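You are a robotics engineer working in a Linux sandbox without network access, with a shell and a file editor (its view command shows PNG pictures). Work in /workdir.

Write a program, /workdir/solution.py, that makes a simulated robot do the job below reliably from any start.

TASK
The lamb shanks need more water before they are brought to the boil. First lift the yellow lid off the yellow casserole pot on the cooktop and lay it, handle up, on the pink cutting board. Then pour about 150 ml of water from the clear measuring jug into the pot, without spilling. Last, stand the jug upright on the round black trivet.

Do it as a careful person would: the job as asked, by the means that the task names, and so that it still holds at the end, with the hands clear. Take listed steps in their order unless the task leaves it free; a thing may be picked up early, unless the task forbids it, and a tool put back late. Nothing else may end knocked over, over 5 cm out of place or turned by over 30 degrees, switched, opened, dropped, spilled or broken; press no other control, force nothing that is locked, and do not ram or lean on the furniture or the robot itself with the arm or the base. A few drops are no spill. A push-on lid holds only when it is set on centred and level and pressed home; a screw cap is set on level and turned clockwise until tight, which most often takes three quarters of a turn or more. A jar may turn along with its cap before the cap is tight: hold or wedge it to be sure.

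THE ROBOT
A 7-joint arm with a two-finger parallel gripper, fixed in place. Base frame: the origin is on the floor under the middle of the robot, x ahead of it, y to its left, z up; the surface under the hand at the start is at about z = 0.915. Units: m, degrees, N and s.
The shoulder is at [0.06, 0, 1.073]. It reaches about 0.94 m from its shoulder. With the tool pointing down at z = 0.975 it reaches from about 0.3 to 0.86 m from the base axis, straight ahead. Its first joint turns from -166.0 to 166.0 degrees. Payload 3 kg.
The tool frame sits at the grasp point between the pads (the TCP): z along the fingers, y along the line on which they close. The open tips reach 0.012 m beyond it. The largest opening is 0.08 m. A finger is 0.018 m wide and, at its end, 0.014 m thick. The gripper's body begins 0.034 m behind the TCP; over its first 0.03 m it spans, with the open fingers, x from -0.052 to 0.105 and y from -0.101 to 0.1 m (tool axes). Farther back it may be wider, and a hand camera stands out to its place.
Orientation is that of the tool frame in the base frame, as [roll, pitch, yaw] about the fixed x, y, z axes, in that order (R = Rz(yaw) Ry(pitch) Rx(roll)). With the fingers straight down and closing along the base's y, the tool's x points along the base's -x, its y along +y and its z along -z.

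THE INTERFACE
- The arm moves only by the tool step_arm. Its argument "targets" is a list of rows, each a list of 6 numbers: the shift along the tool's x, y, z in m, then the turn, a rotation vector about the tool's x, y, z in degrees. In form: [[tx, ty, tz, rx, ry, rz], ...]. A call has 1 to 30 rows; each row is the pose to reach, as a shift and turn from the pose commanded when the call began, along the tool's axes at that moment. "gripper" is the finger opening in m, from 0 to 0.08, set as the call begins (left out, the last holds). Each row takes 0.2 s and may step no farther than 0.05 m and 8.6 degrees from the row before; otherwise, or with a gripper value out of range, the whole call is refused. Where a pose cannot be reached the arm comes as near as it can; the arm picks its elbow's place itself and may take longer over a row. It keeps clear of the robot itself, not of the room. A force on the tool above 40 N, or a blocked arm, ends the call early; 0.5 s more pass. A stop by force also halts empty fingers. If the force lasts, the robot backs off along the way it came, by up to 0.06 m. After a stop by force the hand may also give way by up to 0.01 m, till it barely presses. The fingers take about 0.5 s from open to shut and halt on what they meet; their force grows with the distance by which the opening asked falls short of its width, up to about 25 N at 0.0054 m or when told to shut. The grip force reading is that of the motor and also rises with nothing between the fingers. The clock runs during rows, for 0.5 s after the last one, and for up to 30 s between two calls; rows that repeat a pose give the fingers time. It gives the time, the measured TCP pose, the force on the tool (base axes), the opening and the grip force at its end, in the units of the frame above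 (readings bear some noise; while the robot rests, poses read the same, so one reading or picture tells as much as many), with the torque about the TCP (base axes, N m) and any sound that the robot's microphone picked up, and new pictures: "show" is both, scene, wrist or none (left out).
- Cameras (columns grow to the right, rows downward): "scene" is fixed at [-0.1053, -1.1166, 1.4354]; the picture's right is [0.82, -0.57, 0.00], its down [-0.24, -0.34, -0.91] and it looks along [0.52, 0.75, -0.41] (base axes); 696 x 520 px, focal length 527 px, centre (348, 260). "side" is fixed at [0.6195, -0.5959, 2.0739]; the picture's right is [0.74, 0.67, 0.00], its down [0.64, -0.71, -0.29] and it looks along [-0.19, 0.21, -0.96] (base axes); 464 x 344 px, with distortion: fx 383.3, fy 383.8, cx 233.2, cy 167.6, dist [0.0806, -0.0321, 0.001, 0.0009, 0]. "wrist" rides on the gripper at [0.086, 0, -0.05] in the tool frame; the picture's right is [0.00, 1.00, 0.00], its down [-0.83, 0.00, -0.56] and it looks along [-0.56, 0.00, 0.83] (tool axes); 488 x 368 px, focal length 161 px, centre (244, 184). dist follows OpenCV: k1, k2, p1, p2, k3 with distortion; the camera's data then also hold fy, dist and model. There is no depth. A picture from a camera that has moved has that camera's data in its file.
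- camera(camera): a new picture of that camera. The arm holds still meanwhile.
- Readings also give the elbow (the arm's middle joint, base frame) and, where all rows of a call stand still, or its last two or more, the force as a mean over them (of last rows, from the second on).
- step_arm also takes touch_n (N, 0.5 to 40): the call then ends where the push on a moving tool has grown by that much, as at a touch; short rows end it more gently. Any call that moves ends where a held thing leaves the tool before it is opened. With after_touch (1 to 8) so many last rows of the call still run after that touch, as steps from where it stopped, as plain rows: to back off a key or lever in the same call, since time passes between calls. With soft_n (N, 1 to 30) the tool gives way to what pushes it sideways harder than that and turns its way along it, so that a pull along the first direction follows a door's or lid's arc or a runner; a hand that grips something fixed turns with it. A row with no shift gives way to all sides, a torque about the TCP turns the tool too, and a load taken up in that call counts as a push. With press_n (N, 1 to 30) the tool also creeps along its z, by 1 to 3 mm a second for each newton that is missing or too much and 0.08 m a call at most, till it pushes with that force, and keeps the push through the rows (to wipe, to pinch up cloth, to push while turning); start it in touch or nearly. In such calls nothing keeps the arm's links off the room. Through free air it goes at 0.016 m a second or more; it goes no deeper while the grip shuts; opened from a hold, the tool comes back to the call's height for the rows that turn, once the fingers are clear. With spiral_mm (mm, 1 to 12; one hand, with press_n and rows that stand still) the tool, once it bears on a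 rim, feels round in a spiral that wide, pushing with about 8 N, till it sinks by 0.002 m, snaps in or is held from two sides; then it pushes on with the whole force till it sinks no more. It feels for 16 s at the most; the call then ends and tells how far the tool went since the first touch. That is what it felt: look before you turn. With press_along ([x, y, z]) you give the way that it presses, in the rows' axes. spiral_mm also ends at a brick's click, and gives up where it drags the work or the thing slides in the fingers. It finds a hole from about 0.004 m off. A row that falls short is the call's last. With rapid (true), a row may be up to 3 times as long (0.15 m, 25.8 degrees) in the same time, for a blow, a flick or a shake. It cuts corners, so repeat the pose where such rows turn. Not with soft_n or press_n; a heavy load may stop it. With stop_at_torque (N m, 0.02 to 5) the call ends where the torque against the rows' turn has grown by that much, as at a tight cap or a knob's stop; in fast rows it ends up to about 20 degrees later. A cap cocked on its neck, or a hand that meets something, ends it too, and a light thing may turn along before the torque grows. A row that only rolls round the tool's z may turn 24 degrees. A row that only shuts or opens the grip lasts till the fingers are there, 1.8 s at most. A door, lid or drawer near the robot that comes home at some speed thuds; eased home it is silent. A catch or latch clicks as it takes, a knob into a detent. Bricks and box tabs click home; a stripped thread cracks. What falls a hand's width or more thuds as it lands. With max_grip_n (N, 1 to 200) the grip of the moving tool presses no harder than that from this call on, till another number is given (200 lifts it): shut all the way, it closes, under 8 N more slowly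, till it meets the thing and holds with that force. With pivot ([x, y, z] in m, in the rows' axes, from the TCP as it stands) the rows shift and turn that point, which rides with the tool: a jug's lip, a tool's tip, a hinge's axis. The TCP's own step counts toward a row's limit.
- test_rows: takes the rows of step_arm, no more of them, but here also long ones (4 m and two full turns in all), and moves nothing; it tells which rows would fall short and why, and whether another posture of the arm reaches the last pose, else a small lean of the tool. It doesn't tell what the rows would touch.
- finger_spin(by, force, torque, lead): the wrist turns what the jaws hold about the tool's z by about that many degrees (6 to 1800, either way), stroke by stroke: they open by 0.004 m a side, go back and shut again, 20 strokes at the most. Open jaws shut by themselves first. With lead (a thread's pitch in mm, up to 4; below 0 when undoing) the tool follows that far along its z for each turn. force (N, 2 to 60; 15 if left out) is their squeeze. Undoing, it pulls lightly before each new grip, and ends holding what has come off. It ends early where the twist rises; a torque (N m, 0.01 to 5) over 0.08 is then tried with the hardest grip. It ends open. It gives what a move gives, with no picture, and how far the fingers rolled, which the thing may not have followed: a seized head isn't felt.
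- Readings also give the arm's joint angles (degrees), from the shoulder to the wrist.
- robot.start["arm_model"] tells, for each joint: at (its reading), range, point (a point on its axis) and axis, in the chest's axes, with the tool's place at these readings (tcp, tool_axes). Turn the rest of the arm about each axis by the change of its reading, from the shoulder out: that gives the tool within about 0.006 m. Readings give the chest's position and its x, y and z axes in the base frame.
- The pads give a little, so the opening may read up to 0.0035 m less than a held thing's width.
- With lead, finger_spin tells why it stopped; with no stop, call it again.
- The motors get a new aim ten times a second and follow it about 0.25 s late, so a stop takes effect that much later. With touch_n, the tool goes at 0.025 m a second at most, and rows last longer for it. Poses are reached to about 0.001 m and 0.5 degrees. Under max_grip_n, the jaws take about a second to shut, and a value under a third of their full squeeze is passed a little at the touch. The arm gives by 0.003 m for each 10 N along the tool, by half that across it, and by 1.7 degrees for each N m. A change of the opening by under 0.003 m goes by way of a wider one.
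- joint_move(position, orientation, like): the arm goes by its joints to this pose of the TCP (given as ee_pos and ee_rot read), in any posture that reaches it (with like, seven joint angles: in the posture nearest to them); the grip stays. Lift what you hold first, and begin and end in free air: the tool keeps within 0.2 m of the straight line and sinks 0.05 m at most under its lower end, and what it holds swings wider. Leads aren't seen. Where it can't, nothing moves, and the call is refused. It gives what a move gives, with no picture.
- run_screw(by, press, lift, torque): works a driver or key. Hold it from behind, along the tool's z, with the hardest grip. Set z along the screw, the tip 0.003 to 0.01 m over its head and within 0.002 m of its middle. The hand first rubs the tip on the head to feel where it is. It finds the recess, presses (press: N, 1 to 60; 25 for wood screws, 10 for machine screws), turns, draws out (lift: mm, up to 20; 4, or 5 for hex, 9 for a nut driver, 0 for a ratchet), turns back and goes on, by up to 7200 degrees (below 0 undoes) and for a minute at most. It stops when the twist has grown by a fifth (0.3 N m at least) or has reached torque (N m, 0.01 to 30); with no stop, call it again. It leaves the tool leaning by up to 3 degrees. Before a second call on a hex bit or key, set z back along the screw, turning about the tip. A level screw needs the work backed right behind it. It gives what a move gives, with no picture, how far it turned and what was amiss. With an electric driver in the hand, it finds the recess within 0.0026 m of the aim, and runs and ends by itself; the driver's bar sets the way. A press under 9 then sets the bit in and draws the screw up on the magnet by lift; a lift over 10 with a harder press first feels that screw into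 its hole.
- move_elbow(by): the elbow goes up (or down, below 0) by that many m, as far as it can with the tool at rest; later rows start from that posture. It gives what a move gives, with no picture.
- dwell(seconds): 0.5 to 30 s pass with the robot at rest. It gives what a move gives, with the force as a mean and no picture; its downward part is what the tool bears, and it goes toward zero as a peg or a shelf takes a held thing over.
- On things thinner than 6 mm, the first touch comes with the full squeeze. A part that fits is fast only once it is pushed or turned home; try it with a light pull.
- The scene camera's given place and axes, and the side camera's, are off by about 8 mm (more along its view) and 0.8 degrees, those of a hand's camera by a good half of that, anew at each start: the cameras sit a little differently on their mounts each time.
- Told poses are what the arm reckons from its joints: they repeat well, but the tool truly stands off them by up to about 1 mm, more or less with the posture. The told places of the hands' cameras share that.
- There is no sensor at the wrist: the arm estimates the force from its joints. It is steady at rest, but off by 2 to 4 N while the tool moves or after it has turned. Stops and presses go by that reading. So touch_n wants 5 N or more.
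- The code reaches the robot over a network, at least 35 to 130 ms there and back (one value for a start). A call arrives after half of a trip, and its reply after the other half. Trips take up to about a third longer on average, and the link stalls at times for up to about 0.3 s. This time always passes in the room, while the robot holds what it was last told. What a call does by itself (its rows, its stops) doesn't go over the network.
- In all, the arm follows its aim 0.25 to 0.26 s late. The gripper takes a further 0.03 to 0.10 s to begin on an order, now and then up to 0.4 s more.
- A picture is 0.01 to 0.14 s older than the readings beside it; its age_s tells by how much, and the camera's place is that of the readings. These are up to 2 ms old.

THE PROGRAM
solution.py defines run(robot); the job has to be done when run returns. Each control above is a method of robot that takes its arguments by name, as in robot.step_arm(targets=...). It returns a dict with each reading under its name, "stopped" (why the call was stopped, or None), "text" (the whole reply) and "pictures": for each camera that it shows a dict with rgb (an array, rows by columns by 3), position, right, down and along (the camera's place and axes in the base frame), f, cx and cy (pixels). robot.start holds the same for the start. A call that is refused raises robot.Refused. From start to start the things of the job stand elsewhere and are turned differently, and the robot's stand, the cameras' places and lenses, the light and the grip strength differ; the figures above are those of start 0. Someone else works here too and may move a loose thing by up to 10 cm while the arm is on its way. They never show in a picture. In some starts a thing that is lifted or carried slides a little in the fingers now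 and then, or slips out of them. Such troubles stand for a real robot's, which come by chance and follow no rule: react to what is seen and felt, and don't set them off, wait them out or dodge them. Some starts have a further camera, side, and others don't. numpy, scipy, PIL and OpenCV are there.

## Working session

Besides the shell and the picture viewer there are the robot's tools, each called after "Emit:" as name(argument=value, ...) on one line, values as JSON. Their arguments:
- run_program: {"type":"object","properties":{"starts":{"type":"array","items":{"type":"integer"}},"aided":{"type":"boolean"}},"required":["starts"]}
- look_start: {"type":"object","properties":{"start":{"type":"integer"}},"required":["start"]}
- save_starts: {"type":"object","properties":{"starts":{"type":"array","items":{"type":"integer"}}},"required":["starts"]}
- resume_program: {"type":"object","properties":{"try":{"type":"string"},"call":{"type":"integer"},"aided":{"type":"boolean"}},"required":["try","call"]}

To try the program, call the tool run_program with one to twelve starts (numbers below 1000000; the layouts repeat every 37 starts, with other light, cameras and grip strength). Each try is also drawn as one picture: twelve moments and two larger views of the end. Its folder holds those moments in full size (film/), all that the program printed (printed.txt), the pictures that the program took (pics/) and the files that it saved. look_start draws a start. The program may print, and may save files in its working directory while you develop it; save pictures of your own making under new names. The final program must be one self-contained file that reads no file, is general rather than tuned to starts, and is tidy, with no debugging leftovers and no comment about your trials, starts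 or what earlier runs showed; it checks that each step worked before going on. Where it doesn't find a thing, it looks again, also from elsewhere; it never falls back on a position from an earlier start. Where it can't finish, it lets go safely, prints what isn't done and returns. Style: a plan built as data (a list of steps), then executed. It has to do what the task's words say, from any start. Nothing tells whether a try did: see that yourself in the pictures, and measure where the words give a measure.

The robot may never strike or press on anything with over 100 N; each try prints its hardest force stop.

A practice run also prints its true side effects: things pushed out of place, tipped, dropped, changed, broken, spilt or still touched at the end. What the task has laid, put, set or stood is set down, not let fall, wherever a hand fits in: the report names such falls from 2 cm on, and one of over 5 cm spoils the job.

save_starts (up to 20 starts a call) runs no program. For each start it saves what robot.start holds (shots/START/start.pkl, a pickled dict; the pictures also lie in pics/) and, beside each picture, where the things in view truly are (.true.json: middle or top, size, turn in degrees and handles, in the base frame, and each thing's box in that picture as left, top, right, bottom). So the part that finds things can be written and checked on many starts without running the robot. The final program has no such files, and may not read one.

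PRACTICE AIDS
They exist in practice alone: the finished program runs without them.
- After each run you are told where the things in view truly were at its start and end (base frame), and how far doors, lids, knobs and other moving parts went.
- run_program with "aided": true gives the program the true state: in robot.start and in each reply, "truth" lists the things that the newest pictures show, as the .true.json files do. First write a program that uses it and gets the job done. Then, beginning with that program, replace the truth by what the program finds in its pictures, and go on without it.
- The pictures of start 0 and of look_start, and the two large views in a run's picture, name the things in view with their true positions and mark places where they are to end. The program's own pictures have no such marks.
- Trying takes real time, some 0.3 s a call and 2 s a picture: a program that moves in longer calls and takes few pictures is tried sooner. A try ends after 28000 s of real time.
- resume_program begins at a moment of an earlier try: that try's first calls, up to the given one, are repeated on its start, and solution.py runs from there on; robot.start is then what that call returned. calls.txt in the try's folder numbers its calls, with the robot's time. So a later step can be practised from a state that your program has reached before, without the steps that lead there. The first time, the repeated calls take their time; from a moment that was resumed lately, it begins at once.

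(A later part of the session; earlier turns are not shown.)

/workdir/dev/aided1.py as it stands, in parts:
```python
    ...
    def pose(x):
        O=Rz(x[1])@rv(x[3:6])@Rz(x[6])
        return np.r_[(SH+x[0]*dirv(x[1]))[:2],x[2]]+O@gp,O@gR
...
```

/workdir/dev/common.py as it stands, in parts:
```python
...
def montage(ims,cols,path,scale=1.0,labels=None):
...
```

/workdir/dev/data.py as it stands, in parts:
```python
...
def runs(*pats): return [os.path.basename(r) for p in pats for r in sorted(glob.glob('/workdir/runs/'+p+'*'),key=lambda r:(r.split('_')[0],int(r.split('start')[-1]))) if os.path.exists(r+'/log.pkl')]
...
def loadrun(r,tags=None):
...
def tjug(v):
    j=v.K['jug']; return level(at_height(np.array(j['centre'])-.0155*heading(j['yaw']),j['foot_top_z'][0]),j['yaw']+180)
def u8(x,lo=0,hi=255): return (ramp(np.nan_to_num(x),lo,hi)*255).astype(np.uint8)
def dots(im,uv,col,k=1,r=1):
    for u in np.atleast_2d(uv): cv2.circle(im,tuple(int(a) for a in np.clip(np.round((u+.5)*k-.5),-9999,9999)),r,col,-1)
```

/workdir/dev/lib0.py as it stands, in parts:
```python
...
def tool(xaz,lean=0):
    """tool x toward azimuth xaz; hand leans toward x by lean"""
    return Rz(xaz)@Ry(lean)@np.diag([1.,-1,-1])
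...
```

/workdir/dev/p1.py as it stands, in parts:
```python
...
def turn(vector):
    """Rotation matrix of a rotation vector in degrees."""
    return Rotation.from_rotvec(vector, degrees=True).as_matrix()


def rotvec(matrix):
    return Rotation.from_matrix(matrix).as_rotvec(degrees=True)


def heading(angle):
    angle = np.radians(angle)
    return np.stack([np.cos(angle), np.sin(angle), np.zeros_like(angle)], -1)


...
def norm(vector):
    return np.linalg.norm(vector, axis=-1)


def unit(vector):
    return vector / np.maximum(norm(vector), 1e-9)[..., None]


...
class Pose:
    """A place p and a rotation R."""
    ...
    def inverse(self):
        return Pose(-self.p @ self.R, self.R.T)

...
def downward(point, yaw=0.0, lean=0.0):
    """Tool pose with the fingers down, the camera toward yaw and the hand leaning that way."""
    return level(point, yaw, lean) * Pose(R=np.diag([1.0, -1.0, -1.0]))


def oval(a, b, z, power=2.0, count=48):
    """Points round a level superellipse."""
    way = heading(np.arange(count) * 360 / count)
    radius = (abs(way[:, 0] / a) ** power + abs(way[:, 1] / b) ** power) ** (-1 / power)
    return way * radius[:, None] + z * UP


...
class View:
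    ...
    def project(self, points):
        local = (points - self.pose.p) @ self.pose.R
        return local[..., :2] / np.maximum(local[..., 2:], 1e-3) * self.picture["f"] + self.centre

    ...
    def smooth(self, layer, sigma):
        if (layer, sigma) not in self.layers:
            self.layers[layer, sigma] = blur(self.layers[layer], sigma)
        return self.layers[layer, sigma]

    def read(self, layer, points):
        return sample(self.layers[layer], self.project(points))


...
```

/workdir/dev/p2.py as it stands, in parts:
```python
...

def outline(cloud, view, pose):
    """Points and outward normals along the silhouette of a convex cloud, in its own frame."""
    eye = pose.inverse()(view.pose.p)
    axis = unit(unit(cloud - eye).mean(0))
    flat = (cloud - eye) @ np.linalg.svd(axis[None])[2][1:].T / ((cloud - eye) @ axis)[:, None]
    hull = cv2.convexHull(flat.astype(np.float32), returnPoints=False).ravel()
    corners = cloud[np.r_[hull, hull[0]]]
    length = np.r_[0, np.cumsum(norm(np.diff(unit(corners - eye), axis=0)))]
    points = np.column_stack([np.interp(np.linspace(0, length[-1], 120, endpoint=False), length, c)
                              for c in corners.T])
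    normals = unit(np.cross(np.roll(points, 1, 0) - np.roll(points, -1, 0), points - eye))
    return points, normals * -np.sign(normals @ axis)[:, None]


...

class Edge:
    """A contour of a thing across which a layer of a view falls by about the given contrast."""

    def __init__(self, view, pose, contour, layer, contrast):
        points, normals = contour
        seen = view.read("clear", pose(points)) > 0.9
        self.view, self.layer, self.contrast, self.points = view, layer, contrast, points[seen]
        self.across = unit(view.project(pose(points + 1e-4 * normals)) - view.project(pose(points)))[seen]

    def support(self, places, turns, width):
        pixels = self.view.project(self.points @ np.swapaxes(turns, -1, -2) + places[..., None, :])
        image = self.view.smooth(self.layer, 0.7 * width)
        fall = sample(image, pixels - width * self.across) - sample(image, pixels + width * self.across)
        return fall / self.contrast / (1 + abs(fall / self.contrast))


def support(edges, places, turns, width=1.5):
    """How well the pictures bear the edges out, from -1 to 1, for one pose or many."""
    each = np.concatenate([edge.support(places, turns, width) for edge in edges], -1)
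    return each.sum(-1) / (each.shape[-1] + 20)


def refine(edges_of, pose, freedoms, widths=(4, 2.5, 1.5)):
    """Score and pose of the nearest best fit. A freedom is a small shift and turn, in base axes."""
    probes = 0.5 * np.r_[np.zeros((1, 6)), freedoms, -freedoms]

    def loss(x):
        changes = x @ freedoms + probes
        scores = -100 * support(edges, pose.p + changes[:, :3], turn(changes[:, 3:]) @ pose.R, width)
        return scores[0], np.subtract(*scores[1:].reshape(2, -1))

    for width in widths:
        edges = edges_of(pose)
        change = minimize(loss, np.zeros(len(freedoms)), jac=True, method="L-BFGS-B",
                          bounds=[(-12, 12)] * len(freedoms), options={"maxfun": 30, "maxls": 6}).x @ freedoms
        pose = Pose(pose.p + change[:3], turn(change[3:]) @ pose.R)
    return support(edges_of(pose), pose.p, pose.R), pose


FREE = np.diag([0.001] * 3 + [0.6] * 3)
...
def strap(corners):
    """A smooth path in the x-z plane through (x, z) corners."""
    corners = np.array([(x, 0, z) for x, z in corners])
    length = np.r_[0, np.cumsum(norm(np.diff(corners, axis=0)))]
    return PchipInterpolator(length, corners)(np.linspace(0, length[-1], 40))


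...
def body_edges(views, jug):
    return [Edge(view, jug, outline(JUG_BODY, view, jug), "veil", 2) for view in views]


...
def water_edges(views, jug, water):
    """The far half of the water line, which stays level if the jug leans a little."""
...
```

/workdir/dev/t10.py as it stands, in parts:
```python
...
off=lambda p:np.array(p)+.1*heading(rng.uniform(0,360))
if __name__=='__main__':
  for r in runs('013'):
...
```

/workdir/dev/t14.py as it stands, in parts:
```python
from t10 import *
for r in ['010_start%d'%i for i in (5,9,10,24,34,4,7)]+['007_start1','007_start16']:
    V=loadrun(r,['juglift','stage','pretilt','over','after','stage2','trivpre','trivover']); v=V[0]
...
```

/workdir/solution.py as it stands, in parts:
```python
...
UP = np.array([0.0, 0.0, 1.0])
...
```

View /tmp/m.png

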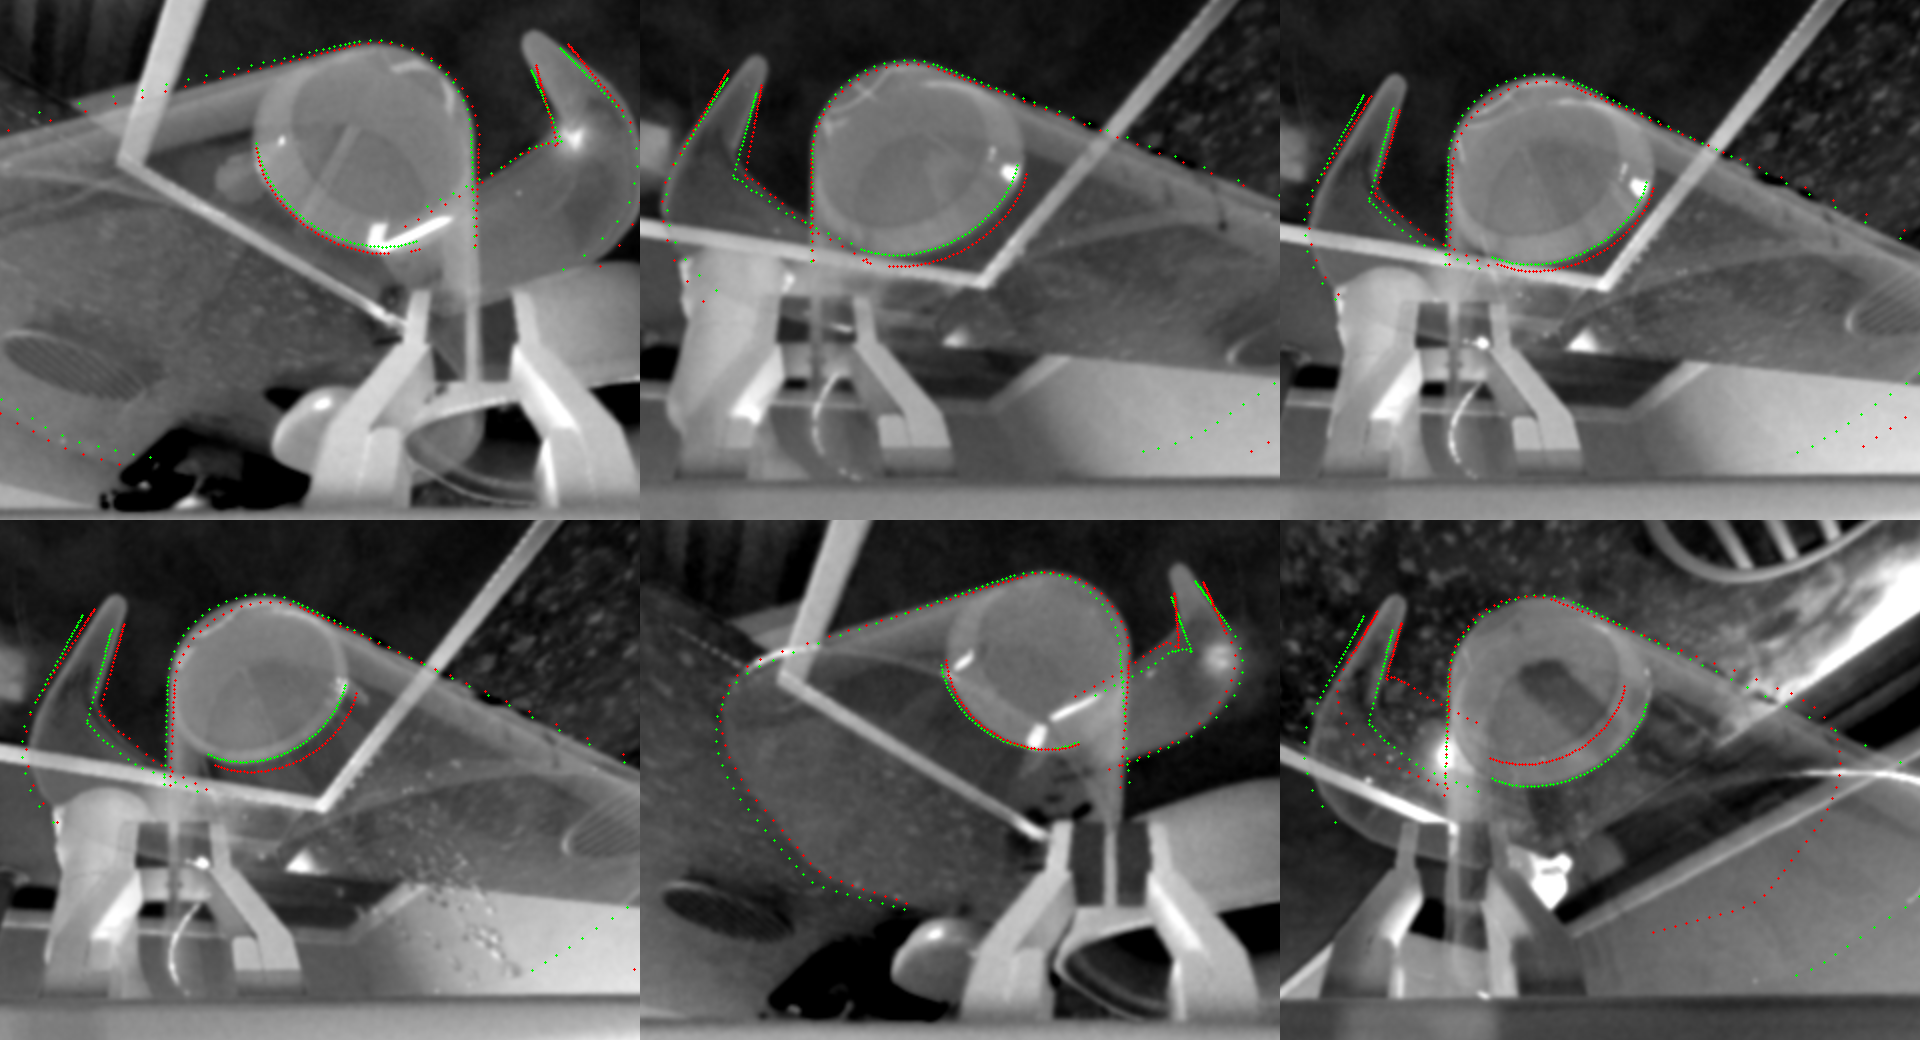

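```bash
cd /workdir/dev && python3 - <<'E'
s=open('p2.py').read()
i=s.index('def outline'); j=s.index('class Edge')
s=s[:i]+'''def evenly(path, eye, count):
    """Points along a path that look evenly spaced from the eye."""
    length = np.r_[0, np.cumsum(norm(np.diff(unit(path - eye), axis=0)))]
    marks = (np.arange(count) + 0.5) / count * length[-1]
    return np.column_stack([np.interp(marks, length, column) for column in path.T])


def outline(cloud, view, pose):
    """Points and outward normals along the silhouette of a convex cloud, in its own frame."""
    eye = pose.inverse()(view.pose.p)
    axis = unit(unit(cloud - eye).mean(0))
    flat = (cloud - eye) @ np.linalg.svd(axis[None])[2][1:].T / ((cloud - eye) @ axis)[:, None]
    hull = cv2.convexHull(flat.astype(np.float32), returnPoints=False).ravel()
    points = evenly(cloud[np.r_[hull, hull[0]]], eye, 120)
    normals = unit(np.cross(np.roll(points, 1, 0) - np.roll(points, -1, 0), points - eye))
    return points, normals * -np.sign(normals @ axis)[:, None]


def flanks(path, width, thickness, view, pose):
    """The same for a handle: a strap along a path in the x-z plane."""
    eye = pose.inverse()(view.pose.p)
    path = evenly(path, eye, 40)
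    side = unit(np.cross(np.gradient(path, axis=0), path - eye))
    half = np.hypot(width * side[:, 1], thickness * norm(side[:, ::2]))[:, None] / 2
    return np.r_[path + half * side, path - half * side], np.r_[side, -side]


'''+s[j:]
s=s.replace("(np.linspace(0, length[-1], 40))","(np.linspace(0, length[-1], 80))")
open('p2.py','w').write(s)
E
cat > g3.py <<'E'
from data import *
def model(x):
    H=strap([(.062,x[0]),(.078,x[1]),(x[2],x[3]),(x[4],.111),(x[5],.08),(x[6],x[7])])*[-1,1,1]
    a=heading(np.linspace(0,180,9)); tip=np.concatenate([oval(x[9]/2*k,x[8]/2*k,-x[10]*np.sqrt(1-k*k),count=16) for k in (1,.85,.5,.1)])+H[-1]
    return H,tip
def cap(tip,v,p):
    P,N=outline(tip,v,p); e=p.inverse()(v.pose.p); r=unit(P-e); d=unit(-UP+r*r[:,2:]); m=(N*d).sum(1)>.5; return P[m][::4],N[m][::4]
def edges(V,x):
    H,tip=model(x)
    return lambda p:[e for v in V for e in (Edge(v,p,flanks(H,x[8],x[9],v,p),'veil',2),Edge(v,p,cap(tip,v,p),'veil',2))]+body_edges(V,p)+water_edges(V,p,.0437)
def tj(v):
    side=1 if v.tool.inverse()(v.K['jug']['centre'])[1]<0 else -1
    g=180-32*side; G=Pose(0.0572*heading(g)+0.1235*UP,turn(4*heading(g+90)))*downward((0,0,0),g+90*side)
    j0=v.tool*G.inverse(); return j0+(v.K['jug']['centre']-j0([-.0145,0,.0725]))
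if __name__=='__main__':
    x=np.array([.1325,.132,.09,.125,.095,.095,.095,.034,.023,.0125,.008])
    S=[loadrun(r,['jugview','jugpre']) for r in runs('013')[:6]]; P=[tjug(V[0]) for V in S]
    S2=[loadrun(r,['juglift','stage'])[k:k+1] for r in ['010_start%d'%i for i in (5,9,10,34,4,7)]+['007_start1','007_start16'] for k in (0,1)]; S+=S2; P+=[tj(V[0]) for V in S2]; P0=P
    for it in range(3):
        P=[refine(edges(V,x),p,FREE,(2.5,1.5))[1] for V,p in zip(S,P)]
        E=np.array([np.r_[(q.inverse()*p)([0,0,.1])*1000-[0,0,100],rotvec((q.inverse()*p).R)] for q,p in zip(P0,P)]); print(E[6:].mean(0),E[6:].std(0))
        def f(y):
            return -np.mean([support(edges(V,y/1000)(p),p.p,p.R,2.5 if it==0 else 1.5) for V,p in zip(S,P)])*100
        x=minimize(f,x*1000,method='L-BFGS-B',options=dict(eps=.3,maxfun=200)).x/1000; print(x*1000,f(x*1000))
    ims=[]
    for V,p in list(zip(S,P))[7:18:2]:
        v=V[0]; im=cv2.resize(np.dstack([u8(v.smooth('veil',1),0,45)]*3),None,fx=3,fy=3)
        for e in edges([v],x)(p): dots(im,v.project(p(e.points)),(255,0,0),3)
        ims.append(im[270:770,420:1050])
    montage(ims[:3],3,'/tmp/m.png')
E
time python3 g3.py
```

```text
[-0.052 -0.16  -0.183  0.885 -0.752  0.306] [1.033 1.535 1.478 1.031 0.794 1.289]
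[133.214 131.897  89.885 125.166  94.188  94.956  93.47   33.624  22.611  13.753   8.064] -58.171715
[-0.233 -0.158 -0.14   0.847 -0.929  0.407] [0.909 1.521 1.621 1.165 0.848 1.28 ]
[132.918 131.705  89.809 125.114  94.401  94.62   93.339  33.565  22.895  13.042   8.05 ] -55.604614
[-0.376 -0.276  0.249  0.736 -0.792  0.092] [0.886 1.576 2.007 1.328 1.022 1.646]
[132.918 131.705  89.809 125.114  94.401  94.62   93.339  33.565  22.895  13.042   8.05 ] -55.76085
real	0m37.171s
user	0m41.314s
sys	0m0.276s
```

View /tmp/m.png

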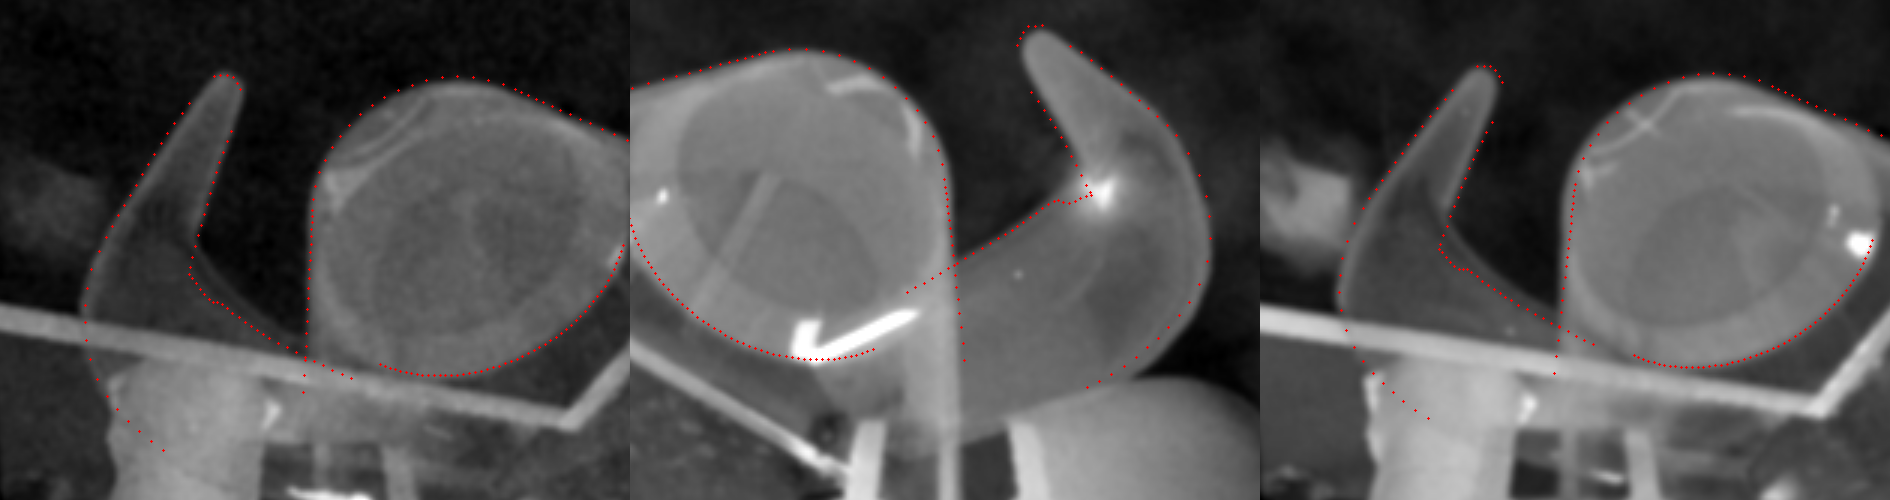

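```bash
cd /workdir/dev && cat p1.py
```

```text
"""Lay the casserole lid on the board, pour 150 ml into the pot, stand the jug on the trivet."""

from itertools import combinations, product

import cv2
import numpy as np
from scipy import ndimage
from scipy.interpolate import PchipInterpolator
from scipy.optimize import brentq, least_squares, minimize
from scipy.spatial.transform import Rotation

UP = np.array([0.0, 0.0, 1.0])
COUNTER = 0.915
SHOULDER = np.array([0.06, 0.0, 1.073])
WRIST_BEHIND, WRIST_ASIDE, FULL_STRETCH = 0.207, 0.088, 0.71
CAMERA_PLACE, CAMERA_SLANT = np.array([0.086, 0.0, -0.05]), 34.0


# ---------------------------------------------------------------- geometry

def turn(vector):
    """Rotation matrix of a rotation vector in degrees."""
    return Rotation.from_rotvec(vector, degrees=True).as_matrix()


def rotvec(matrix):
    return Rotation.from_matrix(matrix).as_rotvec(degrees=True)


def heading(angle):
    angle = np.radians(angle)
    return np.stack([np.cos(angle), np.sin(angle), np.zeros_like(angle)], -1)


def azimuth(vector):
    return np.degrees(np.arctan2(vector[..., 1], vector[..., 0]))


def wrap(angle, low=-180):
    return (angle - low) % 360 + low


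def norm(vector):
    return np.linalg.norm(vector, axis=-1)


def unit(vector):
    return vector / np.maximum(norm(vector), 1e-9)[..., None]


def at_height(point, z):
    return np.array([point[0], point[1], z])


def apart(a, b):
    """Distance on the ground plan."""
    return norm((a - b)[..., :2])


def ramp(value, low, high):
    return np.clip((value - low) / (high - low), 0, 1)


def grid(*axes):
    return np.stack(np.meshgrid(*axes, indexing="ij"), -1).reshape(-1, len(axes)).astype(float)


class Pose:
    """A place p and a rotation R."""

    def __init__(self, p=(0, 0, 0), R=np.eye(3)):
        self.p, self.R = np.array(p, float), R

    def __mul__(self, other):
        return Pose(self(other.p), self.R @ other.R)

    def __call__(self, points):
        return np.asarray(points) @ self.R.T + self.p

    def __add__(self, shift):
        return Pose(self.p + shift, self.R)

    def inverse(self):
        return Pose(-self.p @ self.R, self.R.T)

    @property
    def yaw(self):
        return azimuth(self.R[:, 0])

    @property
    def tilt(self):
        return np.degrees(np.arccos(np.clip(self.R[2, 2], -1, 1)))


def level(point, yaw=0.0, pitch=0.0):
    return Pose(point, turn([0, 0, yaw]) @ turn([0, pitch, 0]))


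def downward(point, yaw=0.0, lean=0.0):
    """Tool pose with the fingers down, the camera toward yaw and the hand leaning that way."""
    return level(point, yaw, lean) * Pose(R=np.diag([1.0, -1.0, -1.0]))


def oval(a, b, z, power=2.0, count=48):
    """Points round a level superellipse."""
    way = heading(np.arange(count) * 360 / count)
    radius = (abs(way[:, 0] / a) ** power + abs(way[:, 1] / b) ** power) ** (-1 / power)
    return way * radius[:, None] + z * UP


# ---------------------------------------------------------------- pictures

def blur(image, sigma):
    return cv2.GaussianBlur(image.astype(np.float32), (0, 0), sigma)


def disc(radius):
    return cv2.getStructuringElement(cv2.MORPH_ELLIPSE, (2 * radius + 1, 2 * radius + 1))


def colour_cast(rgb):
    """The commonest tint of a picture's light, nearly grey parts."""
    pixels = rgb[::4, ::4].reshape(-1, 3) + 1.0
    weight = (pixels.min(1) > 70) & (pixels.max(1) < 245)
    tints, cast = np.log(pixels / pixels[:, 1:2]), np.zeros(3)
    for spread in (0.25, 0.15, 0.1, 0.07, 0.07):
        near = weight * np.exp(-0.5 * (norm(tints - cast) / spread) ** 2)
        cast = near @ tints / (near.sum() + 1)
    return np.exp(cast)


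class View:
    """A picture, its camera corrected by the mount's error, and layers made from it."""

    def __init__(self, picture, mount=np.zeros(6), cast=1.0, tool=None, opening=0.0):
        self.picture, self.tool, self.opening = picture, tool, opening
        self.centre = np.array([picture["cx"], picture["cy"]]) - 0.5
        self.rgb = (picture["rgb"] / cast).astype(np.float32)
        self.correct(mount)
        red, green, blue = cv2.split(blur(self.rgb, 0.7) + 5)
        r, b = np.log(red / green), np.log(blue / green)
        self.layers = {
            "grey": self.rgb.mean(2),
            "yellow": ramp(-b - 1.3 * r, 0.06, 0.2) * ramp(-b, 0.04, 0.14) * ramp(green, 45, 100),
            "pink": ramp(r + b, 0.26, 0.44) * ramp(b, -0.02, 0.06) * ramp(red, 70, 130),
            "enamel": self.rgb @ np.float32([-0.5, 1.5, -1.0]),
            "veil": self.rgb @ np.float32([-0.79, 0.85, 0.15]),
            "clear": self.clear_of_hand(),
        }

    def correct(self, mount):
        axes = np.column_stack([self.picture[key] for key in ("right", "down", "along")])
        self.pose = Pose(self.picture["position"], axes) * Pose(mount[:3], turn(mount[3:]))

    def clear_of_hand(self):
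        mask = np.ones(self.rgb.shape[:2], np.float32)
        if self.tool is not None:
            finger = np.r_[grid((-0.014, 0.014), (-0.004, 0.019), (0.016,)),
                           grid((-0.016, 0.016), (0.0, 0.05), (-0.04,))] + [0, self.opening / 2, 0]
            body = grid((0.03,), (-0.5, 0.5), (-0.036, -0.06))
            for part in (finger, finger * [1, -1, 1], body):
                corners = self.project(self.tool(part)).astype(np.int32)
                cv2.fillConvexPoly(mask, cv2.convexHull(corners), 0)
        return mask

    def project(self, points):
        local = (points - self.pose.p) @ self.pose.R
        return local[..., :2] / np.maximum(local[..., 2:], 1e-3) * self.picture["f"] + self.centre

    def onto(self, pixels, z):
        """Where the pixels' rays meet the level plane at z."""
        rays = np.c_[(pixels - self.centre) / self.picture["f"], np.ones(len(pixels))] @ self.pose.R.T
        return self.pose.p + rays * (z - self.pose.p[2]) / np.minimum(rays[:, 2:], -1e-3)

    def smooth(self, layer, sigma):
        if (layer, sigma) not in self.layers:
            self.layers[layer, sigma] = blur(self.layers[layer], sigma)
        return self.layers[layer, sigma]

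    def read(self, layer, points):
        return sample(self.layers[layer], self.project(points))


def sample(image, pixels):
    """Values of an image at any array of pixels; zero outside it."""
    flat = pixels.reshape(-1, 2).astype(np.float32)
    table = np.pad(flat, ((0, 1024 - len(flat) % 1024), (0, 0))).reshape(-1, 1024, 2)
    values = cv2.remap(image, table, None, cv2.INTER_LINEAR).reshape(-1, *image.shape[2:])
    return values[:len(flat)].reshape(pixels.shape[:-1] + image.shape[2:])


def ground(centre, half, step, z=COUNTER):
    """A square map of points on a level plane."""
    line = np.arange(-half, half + step / 2, step)
    return (grid(line, line, [0]) + at_height(centre, z)).reshape(len(line), len(line), 3)


def calibrate(views):
    """The hand camera's mount error, from the counter's grain as several views show it."""
    sift, marks, pairs = cv2.SIFT_create(1500, contrastThreshold=0.01), [], []
    for view in views:
        plane = ground(view.pose.p, 0.4, 0.002)
        grey = view.read("grey", plane).clip(0, 255).astype(np.uint8)
        usable = (view.read("clear", plane) > 0.9) & (grey < 150)
        keys, looks = sift.detectAndCompute(grey, cv2.erode(usable.astype(np.uint8), disc(5)))
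        if len(keys) > 10:
            points = plane[0, 0] + 0.002 * np.array([(k.pt[1] - 0.25, k.pt[0] - 0.25, 0) for k in keys])
            marks.append((view, points, looks))
    for i, (one, here, looks) in enumerate(marks):
        for other, there, other_looks in marks[:i]:
            matches = cv2.BFMatcher(cv2.NORM_L2, True).match(looks, other_looks)
            a, b, unlike = np.array([(m.queryIdx, m.trainIdx, m.distance) for m in matches], int).T
            good = (unlike < 200) & (apart(here[a], there[b]) < 0.03)
            if good.sum() > 10:
                pairs.append((one, one.project(here[a[good]]), other, other.project(there[b[good]])))

    def misfit(mount):
        for view in views:
            view.correct(mount)
        gaps = [(other.project(one.onto(a, COUNTER)) - b).ravel() for one, a, other, b in pairs]
        return np.concatenate(gaps + [mount / spread])

    spread = np.array([0.005] * 3 + [0.5] * 3)
    mount = least_squares(misfit, np.zeros(6), loss="soft_l1", f_scale=0.5, x_scale=spread).x
    for view in views:
        view.correct(mount)
        view.layers["clear"] = view.clear_of_hand()
    return mount
```

```bash
cd /workdir/dev && cat p2.py
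```

```text
# ---------------------------------------------------------------- fitting shapes to pictures

def mosaic(views, plane, feature):
    """The views' mean of a feature over a plane; zero where none of them sees it."""
    seen = [view.read("clear", plane) for view in views]
    return sum(feature(view, plane) * part for view, part in zip(views, seen)) / np.maximum(sum(seen), 1)


def match(image, plane, pattern, size, angles):
    """Score and pose of the best place for pattern(x, y) in a map. A perfect match scores 1."""
    step = plane[1, 0, 0] - plane[0, 0, 0]
    patch, best = ground((0, 0), step * np.ceil(size / step), step), (-1, None)
    for angle in angles:
        x, y, _ = np.moveaxis(patch @ turn(angle * UP), -1, 0)
        kernel = pattern(x, y)
        scores = cv2.filter2D(image, -1, kernel / abs(kernel).sum(), borderType=cv2.BORDER_CONSTANT)
        if scores.max() > best[0]:
            best = scores.max(), level(plane.reshape(-1, 3)[scores.argmax()], angle)
    return best


def evenly(path, eye, count):
    """Points along a path that look evenly spaced from the eye."""
    length = np.r_[0, np.cumsum(norm(np.diff(unit(path - eye), axis=0)))]
    marks = (np.arange(count) + 0.5) / count * length[-1]
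    return np.column_stack([np.interp(marks, length, column) for column in path.T])


def outline(cloud, view, pose):
    """Points and outward normals along the silhouette of a convex cloud, in its own frame."""
    eye = pose.inverse()(view.pose.p)
    axis = unit(unit(cloud - eye).mean(0))
    flat = (cloud - eye) @ np.linalg.svd(axis[None])[2][1:].T / ((cloud - eye) @ axis)[:, None]
    hull = cv2.convexHull(flat.astype(np.float32), returnPoints=False).ravel()
    points = evenly(cloud[np.r_[hull, hull[0]]], eye, 120)
    normals = unit(np.cross(np.roll(points, 1, 0) - np.roll(points, -1, 0), points - eye))
    return points, normals * -np.sign(normals @ axis)[:, None]


def flanks(path, width, thickness, view, pose):
    """The same for a handle: a strap along a path in the x-z plane."""
    eye = pose.inverse()(view.pose.p)
    path = evenly(path, eye, 40)
    side = unit(np.cross(np.gradient(path, axis=0), path - eye))
    half = np.hypot(width * side[:, 1], thickness * norm(side[:, ::2]))[:, None] / 2
    return np.r_[path + half * side, path - half * side], np.r_[side, -side]


class Edge:
    """A contour of a thing across which a layer of a view falls by about the given contrast."""

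    def __init__(self, view, pose, contour, layer, contrast):
        points, normals = contour
        seen = view.read("clear", pose(points)) > 0.9
        self.view, self.layer, self.contrast, self.points = view, layer, contrast, points[seen]
        self.across = unit(view.project(pose(points + 1e-4 * normals)) - view.project(pose(points)))[seen]

    def support(self, places, turns, width):
        pixels = self.view.project(self.points @ np.swapaxes(turns, -1, -2) + places[..., None, :])
        image = self.view.smooth(self.layer, 0.7 * width)
        fall = sample(image, pixels - width * self.across) - sample(image, pixels + width * self.across)
        return fall / self.contrast / (1 + abs(fall / self.contrast))


def support(edges, places, turns, width=1.5):
    """How well the pictures bear the edges out, from -1 to 1, for one pose or many."""
    each = np.concatenate([edge.support(places, turns, width) for edge in edges], -1)
    return each.sum(-1) / (each.shape[-1] + 20)


def refine(edges_of, pose, freedoms, widths=(4, 2.5, 1.5)):
    """Score and pose of the nearest best fit. A freedom is a small shift and turn, in base axes."""
    probes = 0.5 * np.r_[np.zeros((1, 6)), freedoms, -freedoms]

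    def loss(x):
        changes = x @ freedoms + probes
        scores = -100 * support(edges, pose.p + changes[:, :3], turn(changes[:, 3:]) @ pose.R, width)
        return scores[0], np.subtract(*scores[1:].reshape(2, -1))

    for width in widths:
        edges = edges_of(pose)
        change = minimize(loss, np.zeros(len(freedoms)), jac=True, method="L-BFGS-B",
                          bounds=[(-12, 12)] * len(freedoms), options={"maxfun": 30, "maxls": 6}).x @ freedoms
        pose = Pose(pose.p + change[:3], turn(change[3:]) @ pose.R)
    return support(edges_of(pose), pose.p, pose.R), pose


FREE = np.diag([0.001] * 3 + [0.6] * 3)
UPRIGHT = FREE[[0, 1, 2, 5]]


# ---------------------------------------------------------------- the things

def strap(corners):
    """A smooth path in the x-z plane through (x, z) corners."""
    corners = np.array([(x, 0, z) for x, z in corners])
    length = np.r_[0, np.cumsum(norm(np.diff(corners, axis=0)))]
    return PchipInterpolator(length, corners)(np.linspace(0, length[-1], 80))


# The lid's frame sits in the middle of its handle, x along the bar.
LID_HEIGHT = 0.068
LID_RIM = oval(0.139, 0.102, -LID_HEIGHT, 3.2)
LID_BODY = np.r_[LID_RIM, LID_RIM + 0.024 * UP, LID_RIM * [0.6, 0.6, 0.5]]
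LID_HANDLE = strap([(-0.072, -0.017), (-0.06, -0.0055), (-0.04, -0.002), (0, 0),
                    (0.04, -0.002), (0.06, -0.0055), (0.072, -0.017)])

# The jug's frame sits in the middle of its foot, x toward the spout.
JUG_HEIGHT, JUG_FOOT, JUG_FLARE, JUG_WALL = 0.145, 0.05, 0.069, 0.003
JUG_LIP = np.array([0.071, 0.0, JUG_HEIGHT])
JUG_BODY = np.r_[oval(JUG_FOOT, JUG_FOOT, 0), oval(0.06, 0.06, JUG_HEIGHT),
                 oval(0.012, 0.012, 0) + JUG_LIP - [0.012, 0, 0]]
JUG_HANDLE = strap([(-0.062, 0.1325), (-0.078, 0.132), (-0.09, 0.125), (-0.095, 0.111), (-0.095, 0.042)])

BOARD_HALF, BOARD_TOP = np.array([0.125, 0.085]), COUNTER + 0.014
TRIVET_RADIUS, TRIVET_PITCH, TRIVET_TOP = 0.09, 0.0205, COUNTER + 0.018
POT_HALF, POT_TOP = np.array([0.138, 0.1]), COUNTER + 0.11


def balanced(plus, minus):
    return plus / plus.sum() - minus / minus.sum()


def detail(image, size, contrast):
    """From -1 where a map is darker than its surroundings to 1 where it is lighter."""
    return np.tanh((blur(image, 0.8) - blur(image, size)) / contrast)


def find_patch(view, layer, z):
    """Roughly where the largest patch of a colour within reach lies, or None."""
    plane = ground(SHOULDER, 1.1, 0.005, z)
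    patch = (view.read(layer, plane) * view.read("clear", plane) > 0.6) & (apart(plane, SHOULDER) < 1.1)
    labels, _ = ndimage.label(cv2.morphologyEx(patch.astype(np.uint8), cv2.MORPH_OPEN, disc(2)))
    sizes = np.bincount(labels.ravel(), minlength=2)[1:]
    return plane[labels == sizes.argmax() + 1].mean(0) if sizes.max() > 500 else None


def find_board(views, near, half=0.35):
    """Pink speaks for the board and bare counter against it; what covers it says nothing."""
    def feature(view, plane):
        pink = view.read("pink", plane)
        lid = cv2.morphologyEx(view.read("yellow", plane), cv2.MORPH_CLOSE, disc(12))
        return pink - (1 - pink) * (1 - lid) * ramp(view.read("grey", plane), 110, 80)

    def pattern(x, y):
        return 1.0 * ((abs(x) < BOARD_HALF[0]) & (abs(y) < BOARD_HALF[1]))

    plane = ground(near, half, 0.003, BOARD_TOP)
    return match(mosaic(views, plane, feature), plane, pattern, 0.16, np.arange(1, 180, 3))


def find_trivet(views, near, half=0.25):
    def pattern(x, y):
        radius = np.hypot(x, y)
        slats = np.cos(2 * np.pi * y / TRIVET_PITCH) * (radius < 0.08)
        return slats + (abs(radius - 0.083) < 0.003) - 0.7 * (abs(radius - 0.075) < 0.004)

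    plane = ground(near, half, 0.0025, TRIVET_TOP)
    stripes = mosaic(views, plane, lambda view, points: detail(view.read("grey", points), 4, 3))
    return match(stripes, plane, pattern, 0.09, np.arange(0, 180, 4))


def find_pot(views, near, half=0.33):
    """The open pot: a yellow rim round a dark inside."""
    def pattern(x, y):
        size = (abs(x / POT_HALF[0]) ** 3 + abs(y / POT_HALF[1]) ** 3) ** (1 / 3)
        return balanced(abs(size - 0.98) < 0.03, abs(size - 0.8) < 0.1)

    plane = ground(near, half, 0.003, POT_TOP)
    yellow = mosaic(views, plane, lambda view, points: 2 * view.read("yellow", points) - 1)
    return match(yellow, plane, pattern, 0.15, np.arange(0, 180, 3))


def fit_lid(views, pose, widths=(4, 2.5, 1.5)):
    def edges(lid):
        return ([Edge(view, lid, flanks(LID_HANDLE, 0.023, 0.0125, view, lid), "grey", -60) for view in views]
                + [Edge(view, lid, outline(LID_BODY, view, lid), "enamel", 20) for view in views])
    return refine(edges, pose, FREE, widths)


def find_lid(views, near, half=0.22):
    """Looks at several heights for a dark bar on yellow, then fits the whole lid."""
    def feature(view, plane):
        dark = (1 - view.read("yellow", plane)) * ramp(view.read("grey", plane), 170, 120)
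        return view.read("yellow", plane) - dark

    def pattern(x, y):
        return balanced((abs(x) < 0.1) & (abs(y) < 0.035) & ((abs(x) > 0.08) | (abs(y) > 0.016)),
                        (abs(x) < 0.06) & (abs(y) < 0.009))

    planes = [ground(near, half, 0.004, z) for z in COUNTER + np.arange(0.065, 0.2, 0.012)]
    guesses = [match(mosaic(views, plane, feature), plane, pattern, 0.11, np.arange(0, 180, 6))
               for plane in planes]
    return best_of(fit_lid(views, pose, (8, 5, 3, 1.5)) for _, pose in sorted(guesses, key=score_of)[-3:])


def score_of(finding):
    return finding[0]


def best_of(findings):
    return max(findings, key=score_of)


def inner_radius(z):
    return JUG_FOOT - JUG_WALL + JUG_FLARE * z


def millilitres(water):
    """What the upright jug holds with its water line at that height."""
    return 1e6 * np.pi * (inner_radius(water) ** 3 - inner_radius(JUG_WALL) ** 3) / (3 * JUG_FLARE)


def body_edges(views, jug):
    return [Edge(view, jug, outline(JUG_BODY, view, jug), "veil", 2) for view in views]


def handle_edges(views, jug):
    return [Edge(view, jug, flanks(JUG_HANDLE, 0.023, 0.0125, view, jug), "veil", 2) for view in views]


def water_edges(views, jug, water):
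    """The far half of the water line, which stays level if the jug leans a little."""
    edges = []
    for view in views:
        way = heading(azimuth(jug.inverse()(view.pose.p)) + np.linspace(115, 245, 50))
        z = water - inner_radius(water) * way @ jug.R[2] / jug.R[2, 2]
        edges.append(Edge(view, jug, (way * inner_radius(z)[:, None] + np.outer(z, UP), way), "veil", 3))
    return edges


def find_water(views, jug):
    """Score and height of the water line."""
    def scored(heights):
        return best_of((support(water_edges(views, jug, z), jug.p, jug.R), z) for z in heights)
    return scored(scored(np.arange(0.008, 0.11, 0.002))[1] + np.arange(-0.002, 0.002, 0.0002))


def fit_jug(views, pose, freedoms, widths=(4, 2.5, 1.5)):
    return refine(lambda jug: body_edges(views, jug) + handle_edges(views, jug), pose, freedoms, widths)


def glassy(view, plane):
    """Glass lays a bluish veil over the dark, reddish counter."""
    veil, grey = blur(view.read("veil", plane), 1), blur(view.read("grey", plane), 1)
    return ramp(veil / (grey + 10), 0.12, 0.23) * ramp(grey, 35, 55) * ramp(grey, 170, 130)


def find_jug(views, near, half=0.2, floor=COUNTER):
    """Fits the body to each round glassy patch within reach, then turns the best to fit the handle."""
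    def pattern(x, y):
        return balanced(np.hypot(x, y) < 0.046, abs(np.hypot(x, y) - 0.075) < 0.012)

    plane, bodies = ground(near, half, 0.003, floor + 0.02), []
    bluish = mosaic(views, plane, glassy) * (apart(plane, SHOULDER) > 0.2) * (apart(plane, SHOULDER) < 0.95)
    for _ in range(6):
        _, patch = match(bluish, plane, pattern, 0.09, [0])
        bluish[apart(plane, patch.p) < 0.05] *= 0.3
        bodies.append(refine(lambda jug: body_edges(views, jug), level(at_height(patch.p, floor)),
                             FREE[:2], (6, 4, 2.5, 1.5)))
    turned = (level(best_of(bodies)[1].p, yaw) for yaw in range(0, 360, 4))
    _, pose = best_of((support(body_edges(views, jug) + handle_edges(views, jug), jug.p, jug.R, 2.5), jug)
                      for jug in turned)
    return fit_jug(views, pose, UPRIGHT, (2.5, 1.5))


def fit_held_jug(view, jug):
    """A jug pinched by its wall can slide down, swing about the pads and turn about its own axis."""
    tool = view.tool
    shifted = (tool * Pose(R=turn([0, angle, 0])) * tool.inverse() * jug * Pose(-slide * UP)
               for slide, angle in grid(np.arange(-0.006, 0.035, 0.006), range(-18, 19, 3)))
    _, pose = best_of((support(body_edges([view], guess) + handle_edges([view], guess), guess.p, guess.R, 4), guess)
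                      for guess in shifted)
    pivots = [np.r_[np.radians(np.cross(axis, pose.p - tool.p)), axis] for axis in 0.4 * tool.R.T[:2]]
    axis = pose.R[:, 2]
    return fit_jug([view], pose, np.array(pivots + [np.r_[0.001 * axis, 0, 0, 0], np.r_[0, 0, 0, 0.6 * axis]]))


class Room:
    """How far each spot round the board lies from anything that stands on the counter.

    Bare counter is where the views show the same grain on the counter's plane.
    """

    STEP, GLARE_AREA = 0.004, 0.005

    def __init__(self, views, board):
        plane = ground(board.p, 0.36, self.STEP)
        greys = [view.read("grey", plane) for view in views]
        grains = [detail(grey, 3, 6) for grey in greys]
        shown = [ramp(blur(view.read("clear", plane) * (grey < 150), 3), 0.5, 1)
                 for view, grey in zip(views, greys)]
        agreed, compared = 0, 0.002
        for i, j in combinations(range(len(views)), 2):
            a, b = grains[i], grains[j]
            weight = shown[i] * shown[j] * apart(views[i].pose.p, views[j].pose.p)
            agreed += weight * blur(a * b, 3) / np.sqrt(blur(a * a, 3) * blur(b * b, 3) + 0.002)
            compared += weight
        warm = mosaic(views, plane, lambda view, points: np.float32(view.read("enamel", points) > 8))
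        bare = np.uint8((agreed > 0.65 * compared) & (warm < 0.8) & (mosaic(views, plane, glassy) < 0.4))
        self.corner = plane[0, 0]
        bare[(abs(board.inverse()(plane)[..., :2]) < BOARD_HALF + self.STEP).all(-1)] = 1
        bare = cv2.morphologyEx(bare, cv2.MORPH_OPEN, disc(2))
        blots, _ = ndimage.label(1 - cv2.morphologyEx(bare, cv2.MORPH_CLOSE, disc(6)))
        bare = (blots == 0) | (np.bincount(blots.ravel())[blots] * self.STEP ** 2 < self.GLARE_AREA)
        self.gaps = np.float32(ndimage.distance_transform_edt(bare, self.STEP)
                               - ndimage.distance_transform_edt(~bare, self.STEP))

    def cells(self, points):
        return (points - self.corner)[..., 1::-1] / self.STEP

    def gap(self, points):
        return sample(self.gaps, self.cells(points))
```

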